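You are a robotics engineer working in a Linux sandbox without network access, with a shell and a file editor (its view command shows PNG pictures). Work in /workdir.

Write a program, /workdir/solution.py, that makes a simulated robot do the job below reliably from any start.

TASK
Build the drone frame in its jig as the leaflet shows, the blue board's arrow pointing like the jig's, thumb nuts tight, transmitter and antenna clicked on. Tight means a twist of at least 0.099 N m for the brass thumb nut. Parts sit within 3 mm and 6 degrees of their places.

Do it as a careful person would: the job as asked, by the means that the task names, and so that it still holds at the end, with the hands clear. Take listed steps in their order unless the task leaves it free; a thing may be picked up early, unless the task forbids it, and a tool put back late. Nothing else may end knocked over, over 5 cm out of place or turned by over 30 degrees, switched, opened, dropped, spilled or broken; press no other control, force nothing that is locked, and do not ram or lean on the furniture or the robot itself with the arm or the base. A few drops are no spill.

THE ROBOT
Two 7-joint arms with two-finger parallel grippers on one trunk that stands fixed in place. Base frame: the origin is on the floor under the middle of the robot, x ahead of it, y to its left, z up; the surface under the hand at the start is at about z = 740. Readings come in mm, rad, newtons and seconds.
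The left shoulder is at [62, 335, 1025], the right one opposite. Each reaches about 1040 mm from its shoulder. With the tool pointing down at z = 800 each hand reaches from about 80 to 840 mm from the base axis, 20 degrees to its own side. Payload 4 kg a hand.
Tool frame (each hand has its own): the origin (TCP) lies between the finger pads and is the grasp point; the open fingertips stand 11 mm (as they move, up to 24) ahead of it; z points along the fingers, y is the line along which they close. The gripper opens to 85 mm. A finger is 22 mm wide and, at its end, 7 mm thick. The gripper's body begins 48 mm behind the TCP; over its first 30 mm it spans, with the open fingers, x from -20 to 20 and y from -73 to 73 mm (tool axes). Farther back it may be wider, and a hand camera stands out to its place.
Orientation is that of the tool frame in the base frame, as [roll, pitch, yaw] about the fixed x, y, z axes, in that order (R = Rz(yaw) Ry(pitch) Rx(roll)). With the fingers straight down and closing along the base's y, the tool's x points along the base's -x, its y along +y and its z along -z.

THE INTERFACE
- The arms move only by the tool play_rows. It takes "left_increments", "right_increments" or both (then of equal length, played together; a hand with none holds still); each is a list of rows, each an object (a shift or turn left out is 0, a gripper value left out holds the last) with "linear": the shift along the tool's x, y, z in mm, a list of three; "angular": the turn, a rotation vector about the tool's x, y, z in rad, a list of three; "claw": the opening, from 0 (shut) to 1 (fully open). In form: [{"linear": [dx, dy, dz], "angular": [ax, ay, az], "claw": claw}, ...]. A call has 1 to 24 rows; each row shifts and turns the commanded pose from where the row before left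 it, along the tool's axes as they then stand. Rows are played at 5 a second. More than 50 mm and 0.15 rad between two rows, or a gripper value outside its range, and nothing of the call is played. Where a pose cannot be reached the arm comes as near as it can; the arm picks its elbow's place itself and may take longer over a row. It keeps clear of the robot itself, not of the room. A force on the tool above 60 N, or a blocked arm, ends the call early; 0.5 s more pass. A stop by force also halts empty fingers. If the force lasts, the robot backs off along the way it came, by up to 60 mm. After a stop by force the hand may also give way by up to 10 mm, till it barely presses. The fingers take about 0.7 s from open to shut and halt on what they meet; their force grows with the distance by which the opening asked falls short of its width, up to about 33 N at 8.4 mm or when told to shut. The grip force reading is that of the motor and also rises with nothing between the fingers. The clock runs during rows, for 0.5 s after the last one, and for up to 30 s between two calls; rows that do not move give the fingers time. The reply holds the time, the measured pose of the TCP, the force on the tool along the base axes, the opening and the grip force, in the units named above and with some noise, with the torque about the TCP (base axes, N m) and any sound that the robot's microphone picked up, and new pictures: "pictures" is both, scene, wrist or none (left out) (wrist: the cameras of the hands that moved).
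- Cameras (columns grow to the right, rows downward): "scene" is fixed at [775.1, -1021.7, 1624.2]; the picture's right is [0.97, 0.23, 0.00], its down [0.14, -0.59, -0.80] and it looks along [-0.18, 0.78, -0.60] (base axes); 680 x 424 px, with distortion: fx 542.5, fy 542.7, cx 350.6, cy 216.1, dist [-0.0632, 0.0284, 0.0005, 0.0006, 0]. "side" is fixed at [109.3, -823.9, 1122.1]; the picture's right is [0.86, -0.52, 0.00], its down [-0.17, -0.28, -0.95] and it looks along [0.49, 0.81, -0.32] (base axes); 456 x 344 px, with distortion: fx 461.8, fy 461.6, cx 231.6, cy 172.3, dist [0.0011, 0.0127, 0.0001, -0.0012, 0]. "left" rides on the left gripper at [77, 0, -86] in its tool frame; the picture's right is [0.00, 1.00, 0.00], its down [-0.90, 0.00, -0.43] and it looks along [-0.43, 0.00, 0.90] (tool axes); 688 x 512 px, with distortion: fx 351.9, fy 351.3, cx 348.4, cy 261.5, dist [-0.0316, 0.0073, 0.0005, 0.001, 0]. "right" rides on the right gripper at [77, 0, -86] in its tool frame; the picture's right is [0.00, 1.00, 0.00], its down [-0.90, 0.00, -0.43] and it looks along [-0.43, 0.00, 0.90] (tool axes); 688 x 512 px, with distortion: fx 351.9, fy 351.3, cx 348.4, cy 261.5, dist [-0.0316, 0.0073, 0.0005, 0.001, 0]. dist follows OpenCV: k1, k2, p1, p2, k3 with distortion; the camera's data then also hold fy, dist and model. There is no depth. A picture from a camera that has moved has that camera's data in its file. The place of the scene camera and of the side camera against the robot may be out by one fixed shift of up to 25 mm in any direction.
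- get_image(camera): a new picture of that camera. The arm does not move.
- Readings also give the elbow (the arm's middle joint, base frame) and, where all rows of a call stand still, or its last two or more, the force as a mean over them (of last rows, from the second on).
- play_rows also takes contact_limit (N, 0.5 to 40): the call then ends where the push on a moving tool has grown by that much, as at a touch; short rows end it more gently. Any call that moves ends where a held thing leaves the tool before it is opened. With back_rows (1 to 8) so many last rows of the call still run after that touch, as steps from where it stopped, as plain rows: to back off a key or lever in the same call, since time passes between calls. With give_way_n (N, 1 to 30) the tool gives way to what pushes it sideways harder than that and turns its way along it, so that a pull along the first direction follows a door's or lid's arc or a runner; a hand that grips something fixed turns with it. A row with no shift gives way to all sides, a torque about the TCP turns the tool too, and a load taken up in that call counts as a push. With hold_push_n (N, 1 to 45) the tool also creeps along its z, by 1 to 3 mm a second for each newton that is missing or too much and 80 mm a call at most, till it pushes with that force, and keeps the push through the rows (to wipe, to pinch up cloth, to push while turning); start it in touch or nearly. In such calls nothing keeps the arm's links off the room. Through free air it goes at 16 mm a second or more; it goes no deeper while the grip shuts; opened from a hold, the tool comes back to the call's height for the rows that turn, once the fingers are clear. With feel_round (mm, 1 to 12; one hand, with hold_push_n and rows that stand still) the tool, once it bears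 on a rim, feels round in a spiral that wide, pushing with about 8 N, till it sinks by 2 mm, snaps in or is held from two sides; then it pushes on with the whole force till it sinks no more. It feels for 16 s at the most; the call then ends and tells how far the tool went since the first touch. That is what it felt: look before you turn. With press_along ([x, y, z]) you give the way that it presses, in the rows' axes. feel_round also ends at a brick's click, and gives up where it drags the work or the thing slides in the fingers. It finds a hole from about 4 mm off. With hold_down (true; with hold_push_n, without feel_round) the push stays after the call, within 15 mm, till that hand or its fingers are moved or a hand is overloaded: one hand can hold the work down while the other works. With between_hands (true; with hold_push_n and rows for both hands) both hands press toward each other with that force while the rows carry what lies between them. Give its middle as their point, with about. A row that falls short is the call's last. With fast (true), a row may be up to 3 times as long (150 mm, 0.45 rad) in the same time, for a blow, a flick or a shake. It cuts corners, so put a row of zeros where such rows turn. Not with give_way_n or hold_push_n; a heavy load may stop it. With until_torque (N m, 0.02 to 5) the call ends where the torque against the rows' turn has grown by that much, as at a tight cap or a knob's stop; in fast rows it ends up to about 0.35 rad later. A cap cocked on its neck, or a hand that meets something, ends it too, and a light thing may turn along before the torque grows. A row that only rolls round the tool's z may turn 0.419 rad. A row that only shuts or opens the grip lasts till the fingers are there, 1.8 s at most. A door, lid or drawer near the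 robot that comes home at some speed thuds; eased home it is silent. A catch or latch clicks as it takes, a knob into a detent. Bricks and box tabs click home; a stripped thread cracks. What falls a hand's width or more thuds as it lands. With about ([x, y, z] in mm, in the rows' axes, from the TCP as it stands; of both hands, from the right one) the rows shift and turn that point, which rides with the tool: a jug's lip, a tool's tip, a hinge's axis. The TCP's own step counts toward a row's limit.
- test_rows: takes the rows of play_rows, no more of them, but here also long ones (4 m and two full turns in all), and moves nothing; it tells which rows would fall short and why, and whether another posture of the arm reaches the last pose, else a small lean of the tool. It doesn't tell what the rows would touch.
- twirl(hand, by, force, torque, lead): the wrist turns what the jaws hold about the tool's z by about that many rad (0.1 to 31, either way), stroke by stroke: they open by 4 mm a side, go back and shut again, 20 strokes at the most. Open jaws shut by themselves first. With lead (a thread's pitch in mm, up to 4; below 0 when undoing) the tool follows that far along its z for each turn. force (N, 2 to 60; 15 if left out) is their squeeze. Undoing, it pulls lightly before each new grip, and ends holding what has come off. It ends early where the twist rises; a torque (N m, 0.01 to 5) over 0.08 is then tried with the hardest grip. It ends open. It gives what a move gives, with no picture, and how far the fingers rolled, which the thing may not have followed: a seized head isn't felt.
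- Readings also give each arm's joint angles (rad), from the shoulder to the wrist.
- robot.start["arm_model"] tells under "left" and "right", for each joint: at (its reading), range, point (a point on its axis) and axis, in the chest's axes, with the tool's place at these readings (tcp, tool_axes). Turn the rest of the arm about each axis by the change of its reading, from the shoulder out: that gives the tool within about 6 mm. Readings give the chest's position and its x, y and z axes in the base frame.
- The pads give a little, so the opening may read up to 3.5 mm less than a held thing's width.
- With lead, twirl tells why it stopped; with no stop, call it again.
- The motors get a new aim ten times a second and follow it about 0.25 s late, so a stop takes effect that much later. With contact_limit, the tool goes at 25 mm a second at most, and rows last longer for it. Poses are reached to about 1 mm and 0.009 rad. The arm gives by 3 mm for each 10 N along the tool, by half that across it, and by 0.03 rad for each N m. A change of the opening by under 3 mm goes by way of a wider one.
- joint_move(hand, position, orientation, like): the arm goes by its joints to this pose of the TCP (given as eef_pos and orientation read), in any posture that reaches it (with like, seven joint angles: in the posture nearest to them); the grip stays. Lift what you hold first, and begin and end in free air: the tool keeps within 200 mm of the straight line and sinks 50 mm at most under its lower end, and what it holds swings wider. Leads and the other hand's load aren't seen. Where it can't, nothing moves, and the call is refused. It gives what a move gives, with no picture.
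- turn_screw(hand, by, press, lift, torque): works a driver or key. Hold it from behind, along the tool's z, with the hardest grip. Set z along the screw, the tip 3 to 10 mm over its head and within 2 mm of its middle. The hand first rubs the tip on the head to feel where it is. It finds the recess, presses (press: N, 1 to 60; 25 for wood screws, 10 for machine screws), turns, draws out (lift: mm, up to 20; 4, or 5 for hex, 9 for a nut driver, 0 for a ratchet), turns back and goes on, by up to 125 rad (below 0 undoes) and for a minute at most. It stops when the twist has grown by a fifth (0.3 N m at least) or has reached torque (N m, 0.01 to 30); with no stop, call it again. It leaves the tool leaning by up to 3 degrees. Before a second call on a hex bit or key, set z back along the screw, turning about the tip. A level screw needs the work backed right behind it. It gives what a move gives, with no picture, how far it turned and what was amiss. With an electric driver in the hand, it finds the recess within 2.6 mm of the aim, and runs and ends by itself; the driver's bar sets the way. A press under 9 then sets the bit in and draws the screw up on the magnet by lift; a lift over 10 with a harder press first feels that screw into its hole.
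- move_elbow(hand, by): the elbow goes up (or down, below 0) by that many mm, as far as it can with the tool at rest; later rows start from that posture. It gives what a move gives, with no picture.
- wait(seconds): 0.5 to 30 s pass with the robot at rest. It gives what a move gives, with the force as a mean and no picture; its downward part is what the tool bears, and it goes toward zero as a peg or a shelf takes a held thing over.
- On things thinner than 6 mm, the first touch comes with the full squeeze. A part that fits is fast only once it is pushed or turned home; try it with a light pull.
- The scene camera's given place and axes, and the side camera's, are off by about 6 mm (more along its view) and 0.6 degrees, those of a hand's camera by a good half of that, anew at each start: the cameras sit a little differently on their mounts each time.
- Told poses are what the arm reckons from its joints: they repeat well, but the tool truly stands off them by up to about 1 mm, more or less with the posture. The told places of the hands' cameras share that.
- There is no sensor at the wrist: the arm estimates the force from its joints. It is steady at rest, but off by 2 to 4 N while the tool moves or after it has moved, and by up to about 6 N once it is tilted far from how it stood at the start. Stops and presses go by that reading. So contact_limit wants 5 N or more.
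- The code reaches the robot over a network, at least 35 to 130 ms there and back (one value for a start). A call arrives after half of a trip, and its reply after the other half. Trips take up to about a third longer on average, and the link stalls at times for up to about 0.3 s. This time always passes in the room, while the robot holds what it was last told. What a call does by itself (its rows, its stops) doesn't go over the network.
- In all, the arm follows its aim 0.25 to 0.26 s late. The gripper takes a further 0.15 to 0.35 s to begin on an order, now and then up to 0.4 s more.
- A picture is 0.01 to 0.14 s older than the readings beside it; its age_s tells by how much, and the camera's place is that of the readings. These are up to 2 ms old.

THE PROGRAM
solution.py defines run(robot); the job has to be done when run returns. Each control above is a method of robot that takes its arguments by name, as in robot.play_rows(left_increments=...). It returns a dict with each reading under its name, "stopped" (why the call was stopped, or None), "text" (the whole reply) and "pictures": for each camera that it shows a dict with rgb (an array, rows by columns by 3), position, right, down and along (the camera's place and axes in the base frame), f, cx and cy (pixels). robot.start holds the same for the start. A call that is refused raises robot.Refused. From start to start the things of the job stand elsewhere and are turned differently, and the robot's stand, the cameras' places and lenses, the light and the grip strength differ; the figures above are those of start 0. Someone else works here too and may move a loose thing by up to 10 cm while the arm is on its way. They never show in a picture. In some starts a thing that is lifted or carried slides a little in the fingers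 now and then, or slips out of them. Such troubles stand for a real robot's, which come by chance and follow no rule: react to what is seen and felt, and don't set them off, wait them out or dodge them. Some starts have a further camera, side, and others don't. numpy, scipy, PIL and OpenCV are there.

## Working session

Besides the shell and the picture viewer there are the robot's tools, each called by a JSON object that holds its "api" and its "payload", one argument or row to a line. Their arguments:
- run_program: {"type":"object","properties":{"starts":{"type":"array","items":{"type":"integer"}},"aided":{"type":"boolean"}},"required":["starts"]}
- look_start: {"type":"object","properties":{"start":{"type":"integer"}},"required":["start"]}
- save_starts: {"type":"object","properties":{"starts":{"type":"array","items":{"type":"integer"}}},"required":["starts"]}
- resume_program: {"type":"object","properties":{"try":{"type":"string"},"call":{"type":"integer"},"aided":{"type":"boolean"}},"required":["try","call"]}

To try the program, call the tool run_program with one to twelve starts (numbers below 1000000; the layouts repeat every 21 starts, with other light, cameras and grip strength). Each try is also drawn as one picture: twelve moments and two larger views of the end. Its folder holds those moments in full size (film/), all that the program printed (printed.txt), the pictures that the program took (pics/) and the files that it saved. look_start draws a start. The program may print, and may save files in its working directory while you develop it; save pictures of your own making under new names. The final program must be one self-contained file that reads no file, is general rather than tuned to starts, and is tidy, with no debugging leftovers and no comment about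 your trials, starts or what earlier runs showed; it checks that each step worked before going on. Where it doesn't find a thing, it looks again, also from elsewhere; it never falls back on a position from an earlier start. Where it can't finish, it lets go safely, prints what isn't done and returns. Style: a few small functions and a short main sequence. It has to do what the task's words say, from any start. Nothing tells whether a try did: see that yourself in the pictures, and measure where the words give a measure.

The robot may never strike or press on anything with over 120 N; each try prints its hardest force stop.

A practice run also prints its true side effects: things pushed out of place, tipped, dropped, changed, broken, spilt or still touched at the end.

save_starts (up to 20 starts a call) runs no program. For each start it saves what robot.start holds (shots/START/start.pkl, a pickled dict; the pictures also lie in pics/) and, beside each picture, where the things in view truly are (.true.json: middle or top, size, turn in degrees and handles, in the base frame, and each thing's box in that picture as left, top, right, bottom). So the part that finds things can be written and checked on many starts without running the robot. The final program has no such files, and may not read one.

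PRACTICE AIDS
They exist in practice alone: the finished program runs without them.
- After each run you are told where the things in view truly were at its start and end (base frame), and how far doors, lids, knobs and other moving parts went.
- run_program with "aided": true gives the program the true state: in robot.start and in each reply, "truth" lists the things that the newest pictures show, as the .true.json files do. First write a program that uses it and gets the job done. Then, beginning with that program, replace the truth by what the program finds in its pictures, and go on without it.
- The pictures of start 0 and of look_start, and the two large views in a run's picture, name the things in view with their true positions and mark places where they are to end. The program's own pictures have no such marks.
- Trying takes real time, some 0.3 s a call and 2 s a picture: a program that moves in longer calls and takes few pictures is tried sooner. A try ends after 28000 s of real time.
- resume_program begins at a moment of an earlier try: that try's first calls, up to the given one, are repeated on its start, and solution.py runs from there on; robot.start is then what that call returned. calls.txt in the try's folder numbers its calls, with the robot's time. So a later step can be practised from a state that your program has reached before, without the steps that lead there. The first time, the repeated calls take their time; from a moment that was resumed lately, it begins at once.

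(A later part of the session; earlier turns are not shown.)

```bash
cd /workdir && ls && wc -l src/*.py
```

```text
at
build.py
cam0.py
crop.py
dev.py
dims.py
dims0.pkl
dims1.pkl
dims2.pkl
dims2.py
dims3.py
dims4.py
e1.py
ed.py
ex
griprect.py
lg
lib0.py
mont.py
off.py
p_click.py
p_resume.py
p_sep.py
p_stress.py
p_survey.py
pfit.py
pics
pv
rect.py
rs
runs
sheet.py
shots
sol.py
solution.py
src
src_016
src_017
src_018
start0
t_absent.py
t_again.py
t_bias.py
t_cal.py
t_cal2.py
t_det.py
t_held.py
t_jig.py
t_nut.py
t_ov.py
t_ov2.py
t_pins.py
t_plan.py
t_right.py
t_top.py
t_x.py
t_z.py
truth.py
view
  243 src/a_geometry.py
   88 src/b_parts.py
  187 src/c_vision.py
  205 src/d_finding.py
  191 src/e_hand.py
  163 src/f_bench.py
  161 src/g_planning.py
  252 src/h_handling.py
 1490 total
```

```bash
cd /workdir && cat src/a_*.py src/b_*.py
```

```text
"""Builds the drone frame in its jig, step by step as the leaflet shows.

Every part has a small solid model. Parts are found by their colours in the hand cameras' pictures and
located by fitting the model's edges. Poses are 4 x 4 matrices; lengths are in mm, angles in rad.
"""
import re
from collections import Counter, namedtuple
from contextlib import suppress
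from functools import cache, cached_property
from itertools import product

import cv2
import numpy as np
from scipy.linalg import block_diag
from scipy.spatial.transform import Rotation

X, Y, Z = np.eye(3)
RANDOM = np.random.default_rng(0)


class Failed(Exception):
    """A step did not work, but may be tried again."""


class Lost(Exception):
    """The job cannot be finished."""


# ---------------------------------------------------------------- poses

def pose(position=(0, 0, 0), rotvec=(0, 0, 0)):
    out = np.eye(4)
    out[:3, :3] = cv2.Rodrigues(np.array(rotvec, float))[0]
    out[:3, 3] = position
    return out


def turn(rotvec):
    return pose(rotvec=rotvec)


def inverse(frame):
    out = np.eye(4)
    out[:3, :3] = frame[:3, :3].T
    out[:3, 3] = -frame[:3, 3] @ frame[:3, :3]
    return out


def apply(frame, points):
    return np.asarray(points, float) @ frame[:3, :3].T + frame[:3, 3]


def nudged(frame, step):
    """The frame shifted by step[:3] and turned by step[3:] about its own origin."""
    out = turn(step[3:]) @ frame
    out[:3, 3] = frame[:3, 3] + step[:3]
    return out


def difference(goal, frame):
    """The step that nudges frame onto goal."""
    spin = Rotation.from_matrix(goal[:3, :3] @ frame[:3, :3].T).as_rotvec()
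    return np.r_[goal[:3, 3] - frame[:3, 3], spin]


def norm(vectors):
    return np.sqrt(np.square(vectors).sum(-1))


def unit(vectors):
    return vectors / (norm(vectors)[..., None] + 1e-9)


def wrapped(angle):
    return (angle + np.pi) % (2 * np.pi) - np.pi


def angle(a, b):
    return np.arccos(np.clip((a * b).sum(-1), -1, 1))


def swing(start, end):
    """The shortest turn from one direction to another."""
    return unit(np.cross(start, end)) * angle(start, end)


def tilt(frames):
    return angle(frames[..., :3, 2], Z)


# ---------------------------------------------------------------- solid models

def block(paint, x, y, half_x, half_y, low, high, corner=0.0):
    return paint, (x, y, half_x, half_y, corner, low, high)


def rod(paint, x, y, radius, low, high):
    return block(paint, x, y, radius, radius, low, high, radius)


def mirrored(solid, signs=((1, 1), (1, -1))):
    paint, (x, y, *rest) = solid
    return [(paint, (a * x, b * y, *rest)) for a, b in signs]


CORNERS = np.array([(1, 1), (-1, 1), (-1, -1), (1, -1)])


def fourfold(solid):
    return mirrored(solid, CORNERS)


def arrow(paint, y, z, tail, neck, tip, shaft, head):
    side = [(tail, shaft), (neck, shaft), (neck, head)]
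    outline = [(x, -w) for x, w in side] + [(tip, 0)] + side[::-1]
    return paint, np.array([(x, y + w, z) for x, w in outline], float)


def spread(length, step, least=0):
    """Evenly spaced fractions of a length."""
    count = max(least, int(length / step + 0.63))
    return (np.arange(count) + 0.5) / max(count, 1)


def outline(solid, step):
    """Points round a solid's ground plan, and their outward normals."""
    x, y, half_x, half_y, corner = solid[:5]
    hubs = (x, y) + CORNERS * (half_x - corner, half_y - corner)
    points, normals = [], []
    for k in range(4):
        arc = (k + spread(corner * np.pi / 2, step, 3 * (corner > 1))) * np.pi / 2
        along = spread(norm(hubs[k] - hubs[k - 1]), step)[:, None]
        angles = np.r_[np.full(len(along), k * np.pi / 2), arc]
        normals.append(np.c_[np.cos(angles), np.sin(angles)])
        centres = np.r_[hubs[k - 1] + along * (hubs[k] - hubs[k - 1]), np.tile(hubs[k], (len(arc), 1))]
        points.append(centres + corner * normals[-1])
    return np.vstack(points), np.vstack(normals)


def plan_distance(solids, x, y):
    """Signed distance from the solids' ground plans."""
    dx = np.abs(x - solids[:, 0]) - solids[:, 2] + solids[:, 4]
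    dy = np.abs(y - solids[:, 1]) - solids[:, 3] + solids[:, 4]
    return np.hypot(np.maximum(dx, 0), np.maximum(dy, 0)) + np.minimum(np.maximum(dx, dy), 0) - solids[:, 4]


def distance(solids, points):
    """Signed distance of each point from the nearest solid."""
    flat = plan_distance(solids, points[:, :1], points[:, 1:2])
    up = np.maximum(solids[:, 5] - points[:, 2:], points[:, 2:] - solids[:, 6])
    return (np.hypot(np.maximum(flat, 0), np.maximum(up, 0)) + np.minimum(np.maximum(flat, up), 0)).min(1)


def hidden(solids, points, eye):
    """Tells for each point whether a solid lies between it and the eye."""
    rays = eye - points + 1e-9
    low = np.c_[solids[:, :2] - solids[:, 2:4], solids[:, 5]]
    high = np.c_[solids[:, :2] + solids[:, 2:4], solids[:, 6]]
    enter, leave = 0.0, 1.0
    for k in range(3):
        a, b = ((side[:, k] - points[:, k, None]) / rays[:, k, None] for side in (low, high))
        enter, leave = np.maximum(enter, np.minimum(a, b)), np.minimum(leave, np.maximum(a, b))
    i, j = np.nonzero(enter < leave)
    start, ray = points[i, :2], rays[i, :2]
    nearest = ((solids[j, :2] - start) * ray).sum(1) / (ray * ray).sum(1)
    out = np.zeros(len(points), bool)
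    for t in (np.clip(nearest, enter[i, j], leave[i, j]), (enter[i, j] + leave[i, j]) / 2):
        out[i[plan_distance(solids[j], *(start + t[:, None] * ray).T) < 0]] = True
    return out


class Shape:
    """A rigid thing made of upright rounded blocks, with holes and printed arrows. Only a share of its rims may be sharp."""

    def __init__(self, pieces, arrows=(), step=2.0, sharp=1.0):
        self.pieces, self.arrows, self.sharp = pieces, arrows, sharp
        self.solids = np.array([solid for paint, solid in pieces if paint != "hole"], float)
        rims = [self.rim(paint, solid, top, step) for paint, solid in pieces if paint for top in (1, 0)]
        self.rims = np.vstack([np.zeros((0, 10))] + rims + [self.printed(corners, step) for _, corners in arrows])
        self.flanks = np.array([(*(s[:2] + signs * (s[2:4] - s[4])), s[5] + f * (s[6] - s[5]), s[4], *signs)
                                for s in (np.array(solid) for paint, solid in pieces if paint not in (None, "hole"))
                                for signs in CORNERS for f in spread(s[6] - s[5], step, 1)] * 2)
        self.skin = np.vstack([np.c_[ring, np.full(len(ring), z)] for s in self.solids
                               for ring in [outline(s, 5)[0]]
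                               for z in np.linspace(s[5], s[6], 2 + int((s[6] - s[5]) / 5))])
        self.middle = (self.skin.min(0) + self.skin.max(0)) / 2
        self.radius = norm(self.skin - self.middle).max()
        self.flip = pose(2 * self.middle * Z, X * np.pi)

    @cached_property
    def patches(self):
        """Some points on each paint, and some on the upper edges."""
        found = {"edge": [self.rims[self.rims[:, 8] > 0, :3] + 0.15 * self.rims[self.rims[:, 8] > 0, 6:9]]}
        holes = np.array([solid for paint, solid in self.pieces if paint == "hole"]).reshape(-1, 7)
        for paint, solid in self.pieces:
            ring, normals = outline(solid, 2)
            plan = solid[:2] + RANDOM.uniform(-1, 1, (int(solid[2] * solid[3]), 2)) * solid[2:4]
            plan = plan[plan_distance(np.array([solid]), *plan.T) < -0.5]
            points = np.vstack([np.c_[plan, np.full(len(plan), solid[6] + 0.15)]]
                               + [np.c_[ring + 0.1 * normals, np.full(len(ring), z)]
                                  for z in np.arange(solid[5] + 1.5, solid[6] - 1, 3)])
            points = points[(distance(self.solids, points) > 0) & (distance(self.solids, points + 4 * Z) > 0)
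                            & (plan_distance(holes, points[:, :1], points[:, 1:2]) > 0.5).all(1)]
            for ink, corners in self.arrows:
                inked = np.array([cv2.pointPolygonTest(np.float32(corners[:, :2]), p[:2], False) > 0 for p in points])
                found.setdefault(ink, []).append(points[inked > 0])
                points = points[inked == 0]
            if paint not in (None, "hole"):
                found.setdefault(paint, []).append(points)
        if len(holes) and self.radius < 25:
            found["hole"] = [holes[:, [0, 1, 6]] + (*corner * 0.4, 0.15) for corner in CORNERS]
        return {paint: RANDOM.permutation(np.vstack(points))[:70 if paint == "edge" else 35]
                for paint, points in found.items()}

    def rim(self, paint, solid, top, step):
        """Rows of point, tangent, way out of the material and weight along an upper or lower edge."""
        ring, normals = outline(solid, step)
        ones, up = np.ones(len(ring)), 2 * top - 1
        points = np.c_[ring, solid[5 + top] * ones]
        out = np.c_[-normals if paint == "hole" else normals, up * ones]
        weight = (2 if paint == "hole" else 1) * (1 if solid[5 + top] else 0.3)
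        rows = np.c_[points, -normals[:, 1], normals[:, 0], 0 * ones, out, weight * ones]
        if paint == "hole":
            return rows
        rows[distance(self.solids, points + out * 0.1) < 0, 8] *= -1
        return rows[distance(self.solids, points + out * (0.1, 0.1, -0.1)) > 0]

    @staticmethod
    def printed(corners, step):
        return np.array([(*(a + f * (b - a)), *unit(b - a), *Z, 1) for a, b in zip(corners, np.roll(corners, 1, 0))
                         for f in spread(norm(b - a), step * 0.7)])

    def edges(self, eye):
        """The rims, and the upright outlines as they are seen from eye; those not there have no weight."""
        hubs, radius, signs = self.flanks[:, :3], self.flanks[:, 3], self.flanks[:, 4:]
        to_eye = eye[:2] - hubs[:, :2]
        side = np.repeat((1, -1), len(hubs) // 2)
        bearing = np.arctan2(to_eye[:, 1], to_eye[:, 0]) + side * np.arccos(np.minimum(radius / norm(to_eye), 1))
        out = np.c_[np.cos(bearing), np.sin(bearing), 0 * bearing]
        steep = np.minimum(1.4 * norm(to_eye) / norm(eye - hubs), 1)
        weight = (out[:, :2] * signs >= 0).all(1) * (norm(to_eye) > radius + 5) * steep
        flanks = np.c_[hubs + radius[:, None] * out, np.tile(Z, (len(hubs), 1)), out, weight]
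        return np.vstack([self.rims, flanks])


# ---------------------------------------------------------------- the kit

TABLE = 740.0
BED = 24.0
STUD = np.array([42.0, 21.0])
PIN = 15.25
ENDS = ((1, 1), (-1, 1))


def motor_arm(paint):
    return Shape([block("grey", 34, 0, 54, 6.29, 0, 5, 2), rod("hole", 0, 0, 2.1, 0, 5), rod("hole", -15, 0, 1.7, 0, 5),
                  rod("metal", 88.1, 0, 14.9, 0, 5), rod(paint, 88.1, 0, 13.85, 8.2, 20.7),
                  rod("orange", 88.1, 0, 11.8, 20.7, 20.8), rod("metal", 88.1, 0, 2.5, 20.8, 34),
                  block("black", 47, 0, 27, 2.95, 5, 5.9),
                  block("black", 28.05, 0, 4.1, 6.43, 0, 5.9), block("black", 58.1, 0, 4.1, 6.43, 0, 5.9)])


SHAPES = {
    "jig": Shape([block("white", 0, 0, 124.77, 112.28, 0, 9.2, 10.5), block("grey", 0, 0, 68, 17.82, 9.2, 23.8),
                  *mirrored(block("grey", 76.2, 0, 9.1, 33.2, 9.2, 23.8), ENDS),
                  *mirrored(block("grey", 83.2, 0, 2.77, 33.9, 9.2, 28.2), ENDS),
                  *mirrored(block("grey", 86.05, 0, 0.15, 34.13, 9.2, 29.9), ENDS),
                  *fourfold(block("grey", 76.2, 31.7, 9.1, 2.2, 9.2, 28.2)),
                  *fourfold(block("grey", 76.55, 33.98, 9.45, 0.15, 9.2, 29.9)),
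                  *fourfold(rod("grey", 98.57, 88.41, 10.8, 9.2, 26.8))],
                 [arrow("orange", -85, 9.2, -29.9, 3.1, 29.8, 7.1, 20.2),
                  arrow("orange", 0, 9.2, 91.1, 107.6, 120.8, 3.5, 10.2)], step=3),
    "finger pads": Shape([*mirrored(block("black", -0.8, 46.75, 9.8, 4.15, -24, 10.65)),
                          *mirrored(block(None, 0, 58, 7.5, 8, -30, 5)), *mirrored(block(None, 0, 56, 14, 15, -60, -22))],
                         step=1),
    "leaflet": Shape([block(None, 0, 150, 211, 150, -9, 0), block(None, 0, 150, 175, 150, -120, 0),
                      block("red", -164, 137, 9, 7, 0, 0.1), block("brass", -133, 84, 7, 7, 0, 0.1),
                      block("teal", 21, 61, 8, 5, 0, 0.1), block("teal", 143, 46, 8, 5, 0, 0.1)]),
    "bottom plate": Shape([block("black", 0, 0, 80.1, 29, 0, 3, 6), *fourfold(rod("metal", *STUD, 2, 3, 49.6)),
                           *fourfold(rod("metal", 32.36, 9.51, 1.35, 3, 6.8))]),
    "orange arm": motor_arm("orange metal"),
    "silver arm": motor_arm("metal"),
    "middle plate": Shape([block("grey", 0, 0, 79.1, 28.1, 0, 2, 5.4), *fourfold(rod("hole", *STUD, 2.1, 0, 2)),
                           *fourfold(rod("brass", PIN, PIN, 1.95, 2, 21.2)),
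                           *mirrored(rod("faint", -66, 10, 1.44, 2, 8.1))]),
    "transmitter": Shape([block("metal", 0, 0, 13.1, 14.1, 0, 10, 2.45), rod("brass", -5, 0, 2.5, 10, 15.5),
                          *mirrored(rod("hole", 0, 10, 1.7, 0, 10))], step=1.5),
    "red board": Shape([block("red", 0, 0, 20.6, 20.6, 0, 6.5, 4.35), *fourfold(rod("hole", PIN, PIN, 2.05, 0, 6.5))]),
    "blue board": Shape([block("blue", 0, 0, 19.46, 19.46, 3.1, 5, 3), block("metal", -16, 0, 3.54, 4.27, 5, 7),
                         *fourfold(rod("white", PIN, PIN, 3.8, 0, 7.5)), *fourfold(rod("hole", PIN, PIN, 2.2, 0, 7.5)),
                         *mirrored(block("white", 0, 16.5, 9, 3, 3.1, 7.7))],
                        [arrow("white", 0, 5.1, -6.24, 5.87, 16.08, 2.77, 7.74)]),
    "spacer": Shape([rod("purple", 0, 0, 5.45, 0, 30), rod("hole", 0, 0, 2.17, 0, 30)], step=1.2),
    "camera": Shape([*mirrored(rod("orange", 0, 21, 8.4, 0, 18)), *mirrored(rod("hole", 0, 21, 5.93, 0, 18)),
                     *mirrored(block("orange", 15, 13.55, 8.86, 2.83, 0, 18)), block("black", 13, 0, 8.9, 10.75, 0.5, 19),
                     block(None, 27.5, 0, 5, 6.5, 3.5, 16.5)], step=1.5),
    "top plate": Shape([block("grey", 0, 0, 52.1, 28.1, 0, 2, 5.4), block("teal", 0, 0, 25.85, 17.93, 2, 3.7, 0.5),
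                        *fourfold(rod("hole", *STUD, 2.1, 0, 2))]),
    "nut": Shape([rod("brass", 0, 0, 7.75, 3.3, 10.5), rod("brass", 0, 0, 5.7, 0, 3.3), rod("hole", 0, 0, 2.2, 0, 10.5)],
                 step=1.2),
    "antenna": Shape([rod("brass", 0, 0, 5.9, 0, 12.8), rod("black", 0, 0, 1.86, 12.8, 44),
                      rod("red", 0, 0, 7.9, 44, 56.3)], step=1.5, sharp=0.7),
}
# How many ways round a part fits its seat.
WAYS = {"bottom plate": 2, "top plate": 2, "red board": 4, "spacer": 16, "nut": 16, "antenna": 16}
ARMS = ("orange arm", "silver arm")
CLICKING = ("transmitter", "antenna")
FASTENED = (*CLICKING, "nut")


def ways_round(kind, seat):
    return [seat @ turn(Z * yaw) for yaw in np.linspace(0, 2 * np.pi, WAYS.get(kind, 1), endpoint=False)]


def fingertip(gap):
    """How far the fingertips stand ahead of the TCP."""
    return np.sqrt(57.5 ** 2 - (gap / 2 - 5.7) ** 2) - 32.9


@cache
def gripper(gap, whole=True):
    """The hand in the tool frame, or just as much of it as its own camera sees."""
    tip, inner = fingertip(gap), gap / 2
    pieces = [piece for half_x, near, far, low, high in (
        (11, inner, inner + 7.3, tip - 37.5, tip), (7.5, inner + 7, inner + 13, tip - 22, tip - 6.5),
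        (8, inner + 7, inner + 17, tip - 38, tip - 22),
        (14, inner + 1, inner + 23, tip - 44, tip - 37), (15, inner + 3, inner + 32, tip - 56, tip - 44),
        (20, inner + 4, min(inner + 42, 73), -60, tip - 52), (20, 0, 60, -100, -48))
        for piece in mirrored(block(None, 0, (near + far) / 2, half_x, (far - near) / 2, low, high))]
    body = [rod(None, 0, 0, 45, -260, -100), block(None, 68, 0, 31, 22, -165, -82), block(None, -43, 0, 12, 20, -120, -82)]
    return Shape(pieces + body * whole)
```

```bash
cd /workdir && cat src/e_*.py src/f_*.py
```

```text
# ---------------------------------------------------------------- moving

DOWN = turn(X * np.pi)
CRUISE = TABLE + 130
UPPER_ARM, FOREARM, WRIST, REACH = 420.8, 314.4, 309.5, 724.0
POSTURE = [0, 0.5, 0, 1.5, 0, 1.1, 0]


def upright(position, yaw, lean=(0, 0, 0)):
    """A tool pose with the fingers down and the camera on the side that yaw points to, then leaned."""
    return pose(position, lean) @ turn(Z * yaw) @ DOWN


def attitude(tool):
    """The position, yaw and lean that make this tool pose."""
    lean = swing(-Z, tool[:3, 2])
    level = turn(-lean) @ tool
    return np.r_[tool[:3, 3], np.arctan2(level[1, 0], level[0, 0]), lean]


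def raised(frame, by):
    return pose(Z * by) @ frame


class Hand:
    """One arm. Its aim is the pose it was last told, tool the pose it reads, hold the held part's pose in the tool."""

    def __init__(self, robot, side):
        self.robot, self.side, self.heard = robot, side, ""
        self.held = self.hold = self.source = None
        self.note(robot.start)
        model = robot.start["arm_model"][side]
        self.shoulder = np.add(robot.start["chest position"], model["point"][1])
        self.sense = np.sign(model["axis"][6][2])
        self.aim, self.claw, self.fence, self.stuck = self.tool, 1.0, 720.0, False
        self.mount = inverse(self.tool) @ camera_pose(robot.start["pictures"][side])
        self.mounting = Guess(pose(), 1e-4, 1e-6)
        self.rest = upright((500, 1.5 * self.shoulder[1], TABLE + 200), 0)

    def note(self, reply):
        position, angles, self.gap, self.force, self.joints = (np.array(reply[f"{self.side}_{name}"])[()] for name in (
            "eef_pos", "orientation", "finger_gap", "wrist_force", "joint angles"))
        self.tool = pose(position, Rotation.from_euler("xyz", angles).as_rotvec())
        self.reply, self.heard = reply, self.heard + str(reply.get("heard", ""))
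        if self.held:
            self.held.pose = self.tool @ self.hold

    def order(self, control, **arguments):
        try:
            self.note(getattr(self.robot, control)(**arguments))
        except self.robot.Refused as refusal:
            self.aim = self.tool
            raise Failed(f"{control} was refused: {refusal}") from None

    def call(self, control, **arguments):
        self.order(control, hand=self.side, **arguments)
        trace("play", self, control, arguments)
        self.aim, self.claw = self.tool, min(self.gap / 85, 1.0) if control == "twirl" else self.claw

    def play(self, poses, **options):
        """Goes through the poses, one a row. Tells whether nothing stopped it."""
        for first in range(0, len(poses), 24):
            rows = []
            for goal in poses[first:first + 24]:
                step, self.aim = difference(inverse(self.aim) @ goal, pose()), goal
                rows.append({"linear": step[:3].round(4).tolist(), "angular": step[3:].round(6).tolist(),
                             "claw": self.claw})
            self.order("play_rows", **{f"{self.side}_increments": rows}, **options)
            trace("play", self, len(rows), options)
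            if self.held and (self.gap < 85 * self.claw + 0.8 or "left the tool" in str(self.reply["stopped"])):
                part, self.held, self.aim = self.held, None, self.tool
                raise Failed(f"the {part.kind} slipped out of the fingers")
            if self.reply["stopped"] or norm(difference(self.aim, self.tool) * (1, 1, 1, 200, 200, 200)) > 15:
                self.aim, self.stuck = self.tool, not self.reply["stopped"] and not options
                return False
        return True

    def line(self, goal, stride=45.0):
        step = difference(goal, self.aim)
        count = int(max(norm(step[:3]) / stride, norm(step[3:]) / 0.14)) + 1
        return [nudged(self.aim, step * (k + 1) / count) for k in range(count)]

    def move(self, goal, within=None):
        """Goes straight to the goal through free air; if asked, corrects until it is that near."""
        for _ in range(8 if within else 1):
            if not self.play(self.line(goal)):
                raise Failed(f"the {self.side} arm was stopped")
            self.aim = nudged(self.aim, difference(self.tool, self.aim) * np.repeat((0.55, 0.2), 3))
            if norm(difference(goal, self.tool)[:2]) < (within or 0):
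                break

    def lower(self, by, limit=6, stride=2.0):
        """Goes down by so much, or until it touches. Tells how far it fell short."""
        goal, bottom = raised(self.aim, -by), self.tool[2, 3] - by
        self.play(self.line(goal, max(stride, abs(by) / 22)) + [goal], contact_limit=limit)
        return self.tool[2, 3] - bottom

    def feel_in(self, push, width):
        """Rubs the held part round on what it rests on, until it sinks."""
        self.play([self.aim] * 2, hold_push_n=push, feel_round=width, press_along=(-self.aim[2, :3]).tolist())
        self.aim = self.tool

    def azimuth(self, point):
        return np.arctan2(point[1] - self.shoulder[1], point[0] - self.shoulder[0])

    def wrist(self, tools):
        return tools[..., :3, 3] - WRIST * tools[..., :3, 2] - self.shoulder

    def strain(self, tools):
        """How awkward these tool poses are for the arm with its elbow up; 99 or more where it cannot take them."""
        wrist, (x, y, z) = self.wrist(tools), np.moveaxis(tools[..., :3, :3], -1, 0)
        reach, side = norm(wrist), unit(np.cross(Z, wrist))
        along = np.clip((reach ** 2 + FOREARM ** 2 - UPPER_ARM ** 2) / (2 * reach * FOREARM), -1, 1)[..., None]
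        forearm = along * unit(wrist) + np.sqrt(1 - along ** 2) * np.cross(side, unit(wrist))
        hinge = unit(np.cross(forearm, z))
        lean, twist, flex = angle(-Z, z), angle(side, hinge), angle(forearm, z)
        roll = np.maximum(angle(hinge, -y), np.abs(np.arctan2((x * side).sum(-1), -(y * side).sum(-1))))
        cramped = np.maximum(380 - norm(wrist[..., :2]), 0) / 100 + np.maximum(0.5 - flex, 0) / 0.3
        return (1.3 * lean ** 2 + twist ** 2 / 2 + (roll / 2.8) ** 4 + (1 + lean) * cramped ** 2
                + 99 * ((reach > REACH) | (reach < 245) | (lean > 1.1) | (roll > 2.7) | (twist > 1.7) | (flex > 1.95)))

    def drawn_in(self, tool):
        """The pose, pulled toward the shoulder if it is out of reach."""
        wrist = self.wrist(tool)
        return pose(-unit(wrist * (1, 1, 0)) * max(norm(wrist) - REACH - 4, 0)) @ tool

    def travel(self, goal):
        """Goes up, over and down to the goal, this side of the fence, turning the way that the wrist can."""
        self.straighten()
        start, end = attitude(self.aim), attitude(goal)
        roll = self.sense * self.joints[6] - self.azimuth(end) + self.azimuth(start)
        end[3] = start[3] + wrapped(roll + end[3] - start[3]) - roll
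        stops = np.array([start] * 3 + [end] * 3)
        stops[1:5, 2] = max(start[2], end[2])
        if norm(end[:2] - start[:2]) > 12 or norm(end[3:] - start[3:]) > 0.12:
            hang = self.tool[2, 3] - self.held.skin[:, 2].min() if self.held else 0
            stops[1:5, 2] = max(stops[1, 2], CRUISE, CRUISE + hang - 38)
            stops[2:4, 0] = np.minimum(stops[2:4, 0], self.fence)
        poses = []
        for a, b in zip(stops, stops[1:]):
            spin = abs(b[3] - a[3]) + norm(b[4:] - a[4:])
            count = int(np.ceil(max(norm(b[:3] - a[:3]) / (28 if self.held else 45), spin / 0.145)))
            poses += [self.drawn_in(upright(p[:3], p[3], p[4:])) for p in np.linspace(a, b, count + 1)[1:]]
        if not self.play(poses):
            raise Failed(f"the {self.side} arm does not get there")
        self.aim = nudged(self.aim, difference(self.tool, self.aim) * np.repeat((0.7, 0.4), 3))

    def straighten(self):
        """Lifts an elbow that has drifted; an arm that is wound up or at its limits takes its resting posture."""
        if abs(self.joints[2]) > 0.75:
            with suppress(Failed):
                self.call("move_elbow", by=150)
        if self.stuck or not self.held and (np.abs(self.joints[:5:2]).max() > 2.1 or self.joints[5] < 0):
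            clear = pose((min(self.fence - self.aim[0, 3], 0), 0, max(CRUISE + 100 - self.aim[2, 3], 0))) @ self.aim
            self.play(self.line(raised(self.aim, 40)))
            self.play(self.line(self.drawn_in(clear)))
            self.stuck = False
            self.call("joint_move", position=(self.rest[:3, 3] + 40 * Z).tolist(), orientation=[np.pi, 0, 0], like=POSTURE)

    def retreat(self):
        """Loosens the fingers and rises."""
        if self.claw * 85 < self.gap - 1 or self.gap < 4:
            self.open(self.gap + 9)
        if self.aim[2, 3] < CRUISE - 1:
            self.play(self.line(self.drawn_in(raised(self.aim, CRUISE - self.aim[2, 3]))))

    def park(self):
        if norm(difference(self.rest, self.tool)) > 30:
            self.travel(self.rest)

    def open(self, gap, wait=True):
        self.claw, self.held = float(np.clip(gap / 85, 0, 1)), None
        self.play([self.aim] * 2 * wait)

    def look(self):
        self.play([self.aim])
        picture = self.robot.get_image(camera=self.side)["pictures"][self.side]
        trace("picture", self, picture)
        return View(self, picture)

    def look_at(self, point, away, yaw=0.0):
        """Takes a picture of a point from that far, leaning outward as much as the reach demands."""
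        for lean in np.arange(0, 1, 0.1):
            tool = upright((0, 0, 0), yaw, lean * unit(np.cross(point - self.shoulder, Z)))
            tool = pose(point - apply(tool, self.mount[:3, 3] + away * unit(Z - 0.2 * X))) @ tool
            if norm(self.wrist(tool)) < REACH - 30 and tool[0, 3] < self.fence + 0.5 * (tool[2, 3] - CRUISE - 40):
                break
        self.travel(raised(tool, max(CRUISE - tool[2, 3], 0)))
        return self.look()


# ---------------------------------------------------------------- the bench

def seat_at(x, y, z, yaw=0.0):
    return pose((x, y, BED + z), Z * yaw)


def arm_seat(corner):
    return seat_at(*corner * STUD, 3, np.arctan2(*(corner * (np.cos(0.8727), np.sin(0.8727)))[::-1]))


# The leaflet's steps: each part and its seat in the jig, whose arrow is its x axis.
STEPS = [("bottom plate", seat_at(0, 0, 0)),
         *(("orange arm", arm_seat(corner)) for corner in CORNERS if corner[0] > 0),
         *(("silver arm", arm_seat(corner)) for corner in CORNERS if corner[0] < 0),
         ("middle plate", seat_at(0, 0, 8)), ("transmitter", seat_at(-66, 0, 10)),
         ("red board", seat_at(0, 0, 11)), ("blue board", seat_at(0, 0, 17.2)),
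         *(("spacer", seat_at(*corner * STUD, 10)) for corner in CORNERS),
         ("camera", seat_at(STUD[0], 0, 10)), ("top plate", seat_at(0, 0, 40)),
         *(("nut", seat_at(*corner * STUD, 42)) for corner in CORNERS), ("antenna", seat_at(-71, 0, 20))]

SURVEY = [(420, 470), (640, 470), (870, 470), (870, 280), (640, 280), (870, 95), (640, 95), (400, 95), (420, 280)]


class Bench:
    """The two hands, and where everything is. A part is built in, loose, or astray: to be looked for."""

    def __init__(self, robot):
        self.hands = [Hand(robot, side) for side in ("left", "right")]
        self.fixed, self.built, self.loose, self.astray = [], [], [], []
        self.jig, self.views, self.tried = None, [], []

    @property
    def things(self):
        return self.fixed + self.built + self.loose

    @property
    def frame(self):
        """The pose that the seats go by: the jig's, give or take the bottom plate's play in it."""
        return self.built[0].pose @ inverse(self.built[0].seat) if self.built else self.jig.pose

    @property
    def todo(self):
        return [(kind, seat) for kind, seat in STEPS
                if not any(part.kind == kind and np.allclose(part.seat[:, 3], seat[:, 3]) for part in self.built)]

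    def file(self, part, group, seat=None):
        for parts in (self.built, self.loose, self.astray):
            parts[:] = [other for other in parts if other is not part] + [part] * (parts is group)
        part.seat = seat

    def seat_of(self, part, above=2.2, awry=0.065):
        """The open seat in which the part sits, at most that far above it and that much awry, if there is one."""
        ways = [way for kind, seat in self.todo if kind == part.kind for way in ways_round(kind, seat)]
        for way, off in sorted(((way, difference(part.pose, self.frame @ way)) for way in ways), key=lambda pair: abs(pair[1][5])):
            if norm(off[:2]) < 2.3 and -3 < off[2] < above and norm(off[3:] * (1, 1, WAYS.get(part.kind) != 16)) < awry:
                return way
        return None

    def missing(self, kind):
        return sum(step == kind for step, _ in STEPS) - sum(thing.kind == kind for thing in self.things)

    def use(self, hand):
        for other in self.hands:
            if other is not hand:
                other.park()
        return hand

    def survey(self, hand):
        self.use(hand).open(85, wait=False)
        views = [hand.look_at(np.array([x, y * np.sign(hand.shoulder[1]), TABLE]) + RANDOM.uniform(-15, 15, 3), 335)
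                 for x, y in SURVEY]
        for view in views:
            view.error.expect(0.5, 0.0015)
        self.views = [view for view in self.views if view.hand is not hand] + views
        return views

    def get_ready(self):
        """Finds the jig, calibrates each hand's camera on it, and finds the leaflet and the parts."""
        for hand in self.hands:
            views = self.survey(hand)
            hand.grey = table_colour(views)
            hand.edge = table_edge(views, np.sign(hand.shoulder[1]))
            self.jig = self.jig or next(iter(detect("jig", 1, views, []) or detect("jig", 1, self.survey(hand), [])), None)
            if not self.jig:
                raise Failed("the jig is not found")
            self.calibrate(hand, views)
        self.home, self.fixed = self.jig.pose, [self.jig, find_leaflet(self.jig, self.views)]
        for hand in self.hands:
            hand.fence = self.fixed[1].pose[0, 3] - 45
        for kind in list(MARKS)[1:]:
            self.take_stock(kind, self.views)
        trace("found", self.things)

    def calibrate(self, hand, views):
        """The jig, seen from all round, tells how the camera is turned on its mount; the finger pads tell where it sits."""
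        point = self.jig.middle + 50 * unit((hand.shoulder - self.jig.middle) * (1, 1, 0))
        views = [view for view in views if view.sees(self.jig.middle[None])[0]]
        for yaw, away in ((-2, 250), (0, 230), (2, 250)):
            views.append(hand.look_at(point, away, hand.azimuth(point) + yaw))
            views[-1].error.expect(0.7, 0.001)
        level = pose((*self.jig.pose[:2, 3], TABLE), Z * np.arctan2(*self.jig.pose[1::-1, 0]))
        self.jig.expect((10, 10, 0.5), (0.002, 0.002, 0.1), level)
        hand.mounting.expect((3, 3, 6), 0.006)
        fit([self.jig], views, (), (20, 20, 14, 14, 10, 8, 5, 3, 2, 2))
        trace("calibrated", self.jig, difference(hand.mounting.pose, pose()), agreement(self.jig, views))
        view, pads = views[-1], Thing("finger pads", views[-1].tool, 1e-4, 1e-6)
        view.fingers, view.error = pads.shape, Guess(pose(), 1e-4, 1e-6)
        hand.mounting.expect(2, 1e-6)
        fit([pads], [view], (), (8, 6, 4, 3, 2, 2))
        trace("pads", difference(hand.mounting.pose, hand.mounting.expected))
        hand.mounting.expect(1e-4, 1e-6)

    def take_stock(self, kind, views, hints=()):
        """Adds those missing parts of this kind that the pictures show."""
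        found = detect(kind, self.missing(kind), views, self.things, hints)
        for part in found:
            seat = None if kind in FASTENED else self.seat_of(part)
            self.file(part, self.loose if seat is None else self.built, seat)
        return found

    def find(self, kind, hints=()):
        """Looks over the whole table for a part of this kind."""
        for hand in sorted(self.hands, key=lambda hand: sum(norm(hand.shoulder - hint[:3, 3]) for hint in hints)) * 2:
            if self.take_stock(kind, self.survey(hand), hints):
                return
        raise Lost(f"a {kind} is not to be found")

    def find_again(self, part):
        """Looks round the spot where a part last was, and then everywhere."""
        spot = np.r_[part.middle[:2], TABLE]
        hand = self.use(min(self.hands, key=lambda hand: norm(hand.shoulder - spot)))
        hand.open(85, wait=False)
        views = [hand.look_at(spot + (100, 0, 0) + (*corner * (45, 60), 0), 280) for corner in CORNERS]
        for view in views:
            view.error.expect(0.2, 0.0007)
        hints = [part.pose] + [self.frame @ seat for kind, seat in self.todo if kind == part.kind == self.todo[0][0]]
        if not self.take_stock(part.kind, views, hints) and self.missing(part.kind):
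            self.find(part.kind, hints)
        trace("again", [thing for thing in self.built[-1:] + self.loose[-1:] if thing.kind == part.kind][::-1])
        self.astray.remove(part)

    def measure(self, view):
        """Locates the jig and what is built in it, as this picture has them."""
        self.jig.expect((3, 3, 1), (0.004, 0.004, 0.01), self.home)
        for body, reaches in (([self.jig], (14, 9, 5, 3, 2)), ([p for p in self.built if "arm" not in p.kind], (5, 3, 2, 2))):
            for part in self.built:
                part.expect((0.7, 0.7, 0.1), (0.001, 0.001, 0.01), self.jig.pose @ part.seat)
            if body:
                fit(body, [view], self.things, reaches)
        trace("measured", self.jig, difference(self.frame, self.jig.pose))
        for part in self.built[1:]:
            if part.kind not in FASTENED and absent(part, view, self.things):
                self.file(part, self.astray)
                raise Failed(f"a {part.kind} has left its seat")

    def clutter(self, points):
        """How many of the lower points no picture shows with bare table, or flat wood, behind them."""
        views = sorted(self.views, key=lambda view: norm(view.camera[:3, 3] - points[0]))[:6]
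        points = points[points[:, 2] < TABLE + 95]
        flat = [view.paint_at(points, "grey") + view.paint_at(points, "wood") * (points[:, 2] > TABLE + 12) for view in views]
        return (np.max(flat, 0) < 0.55).sum()
```

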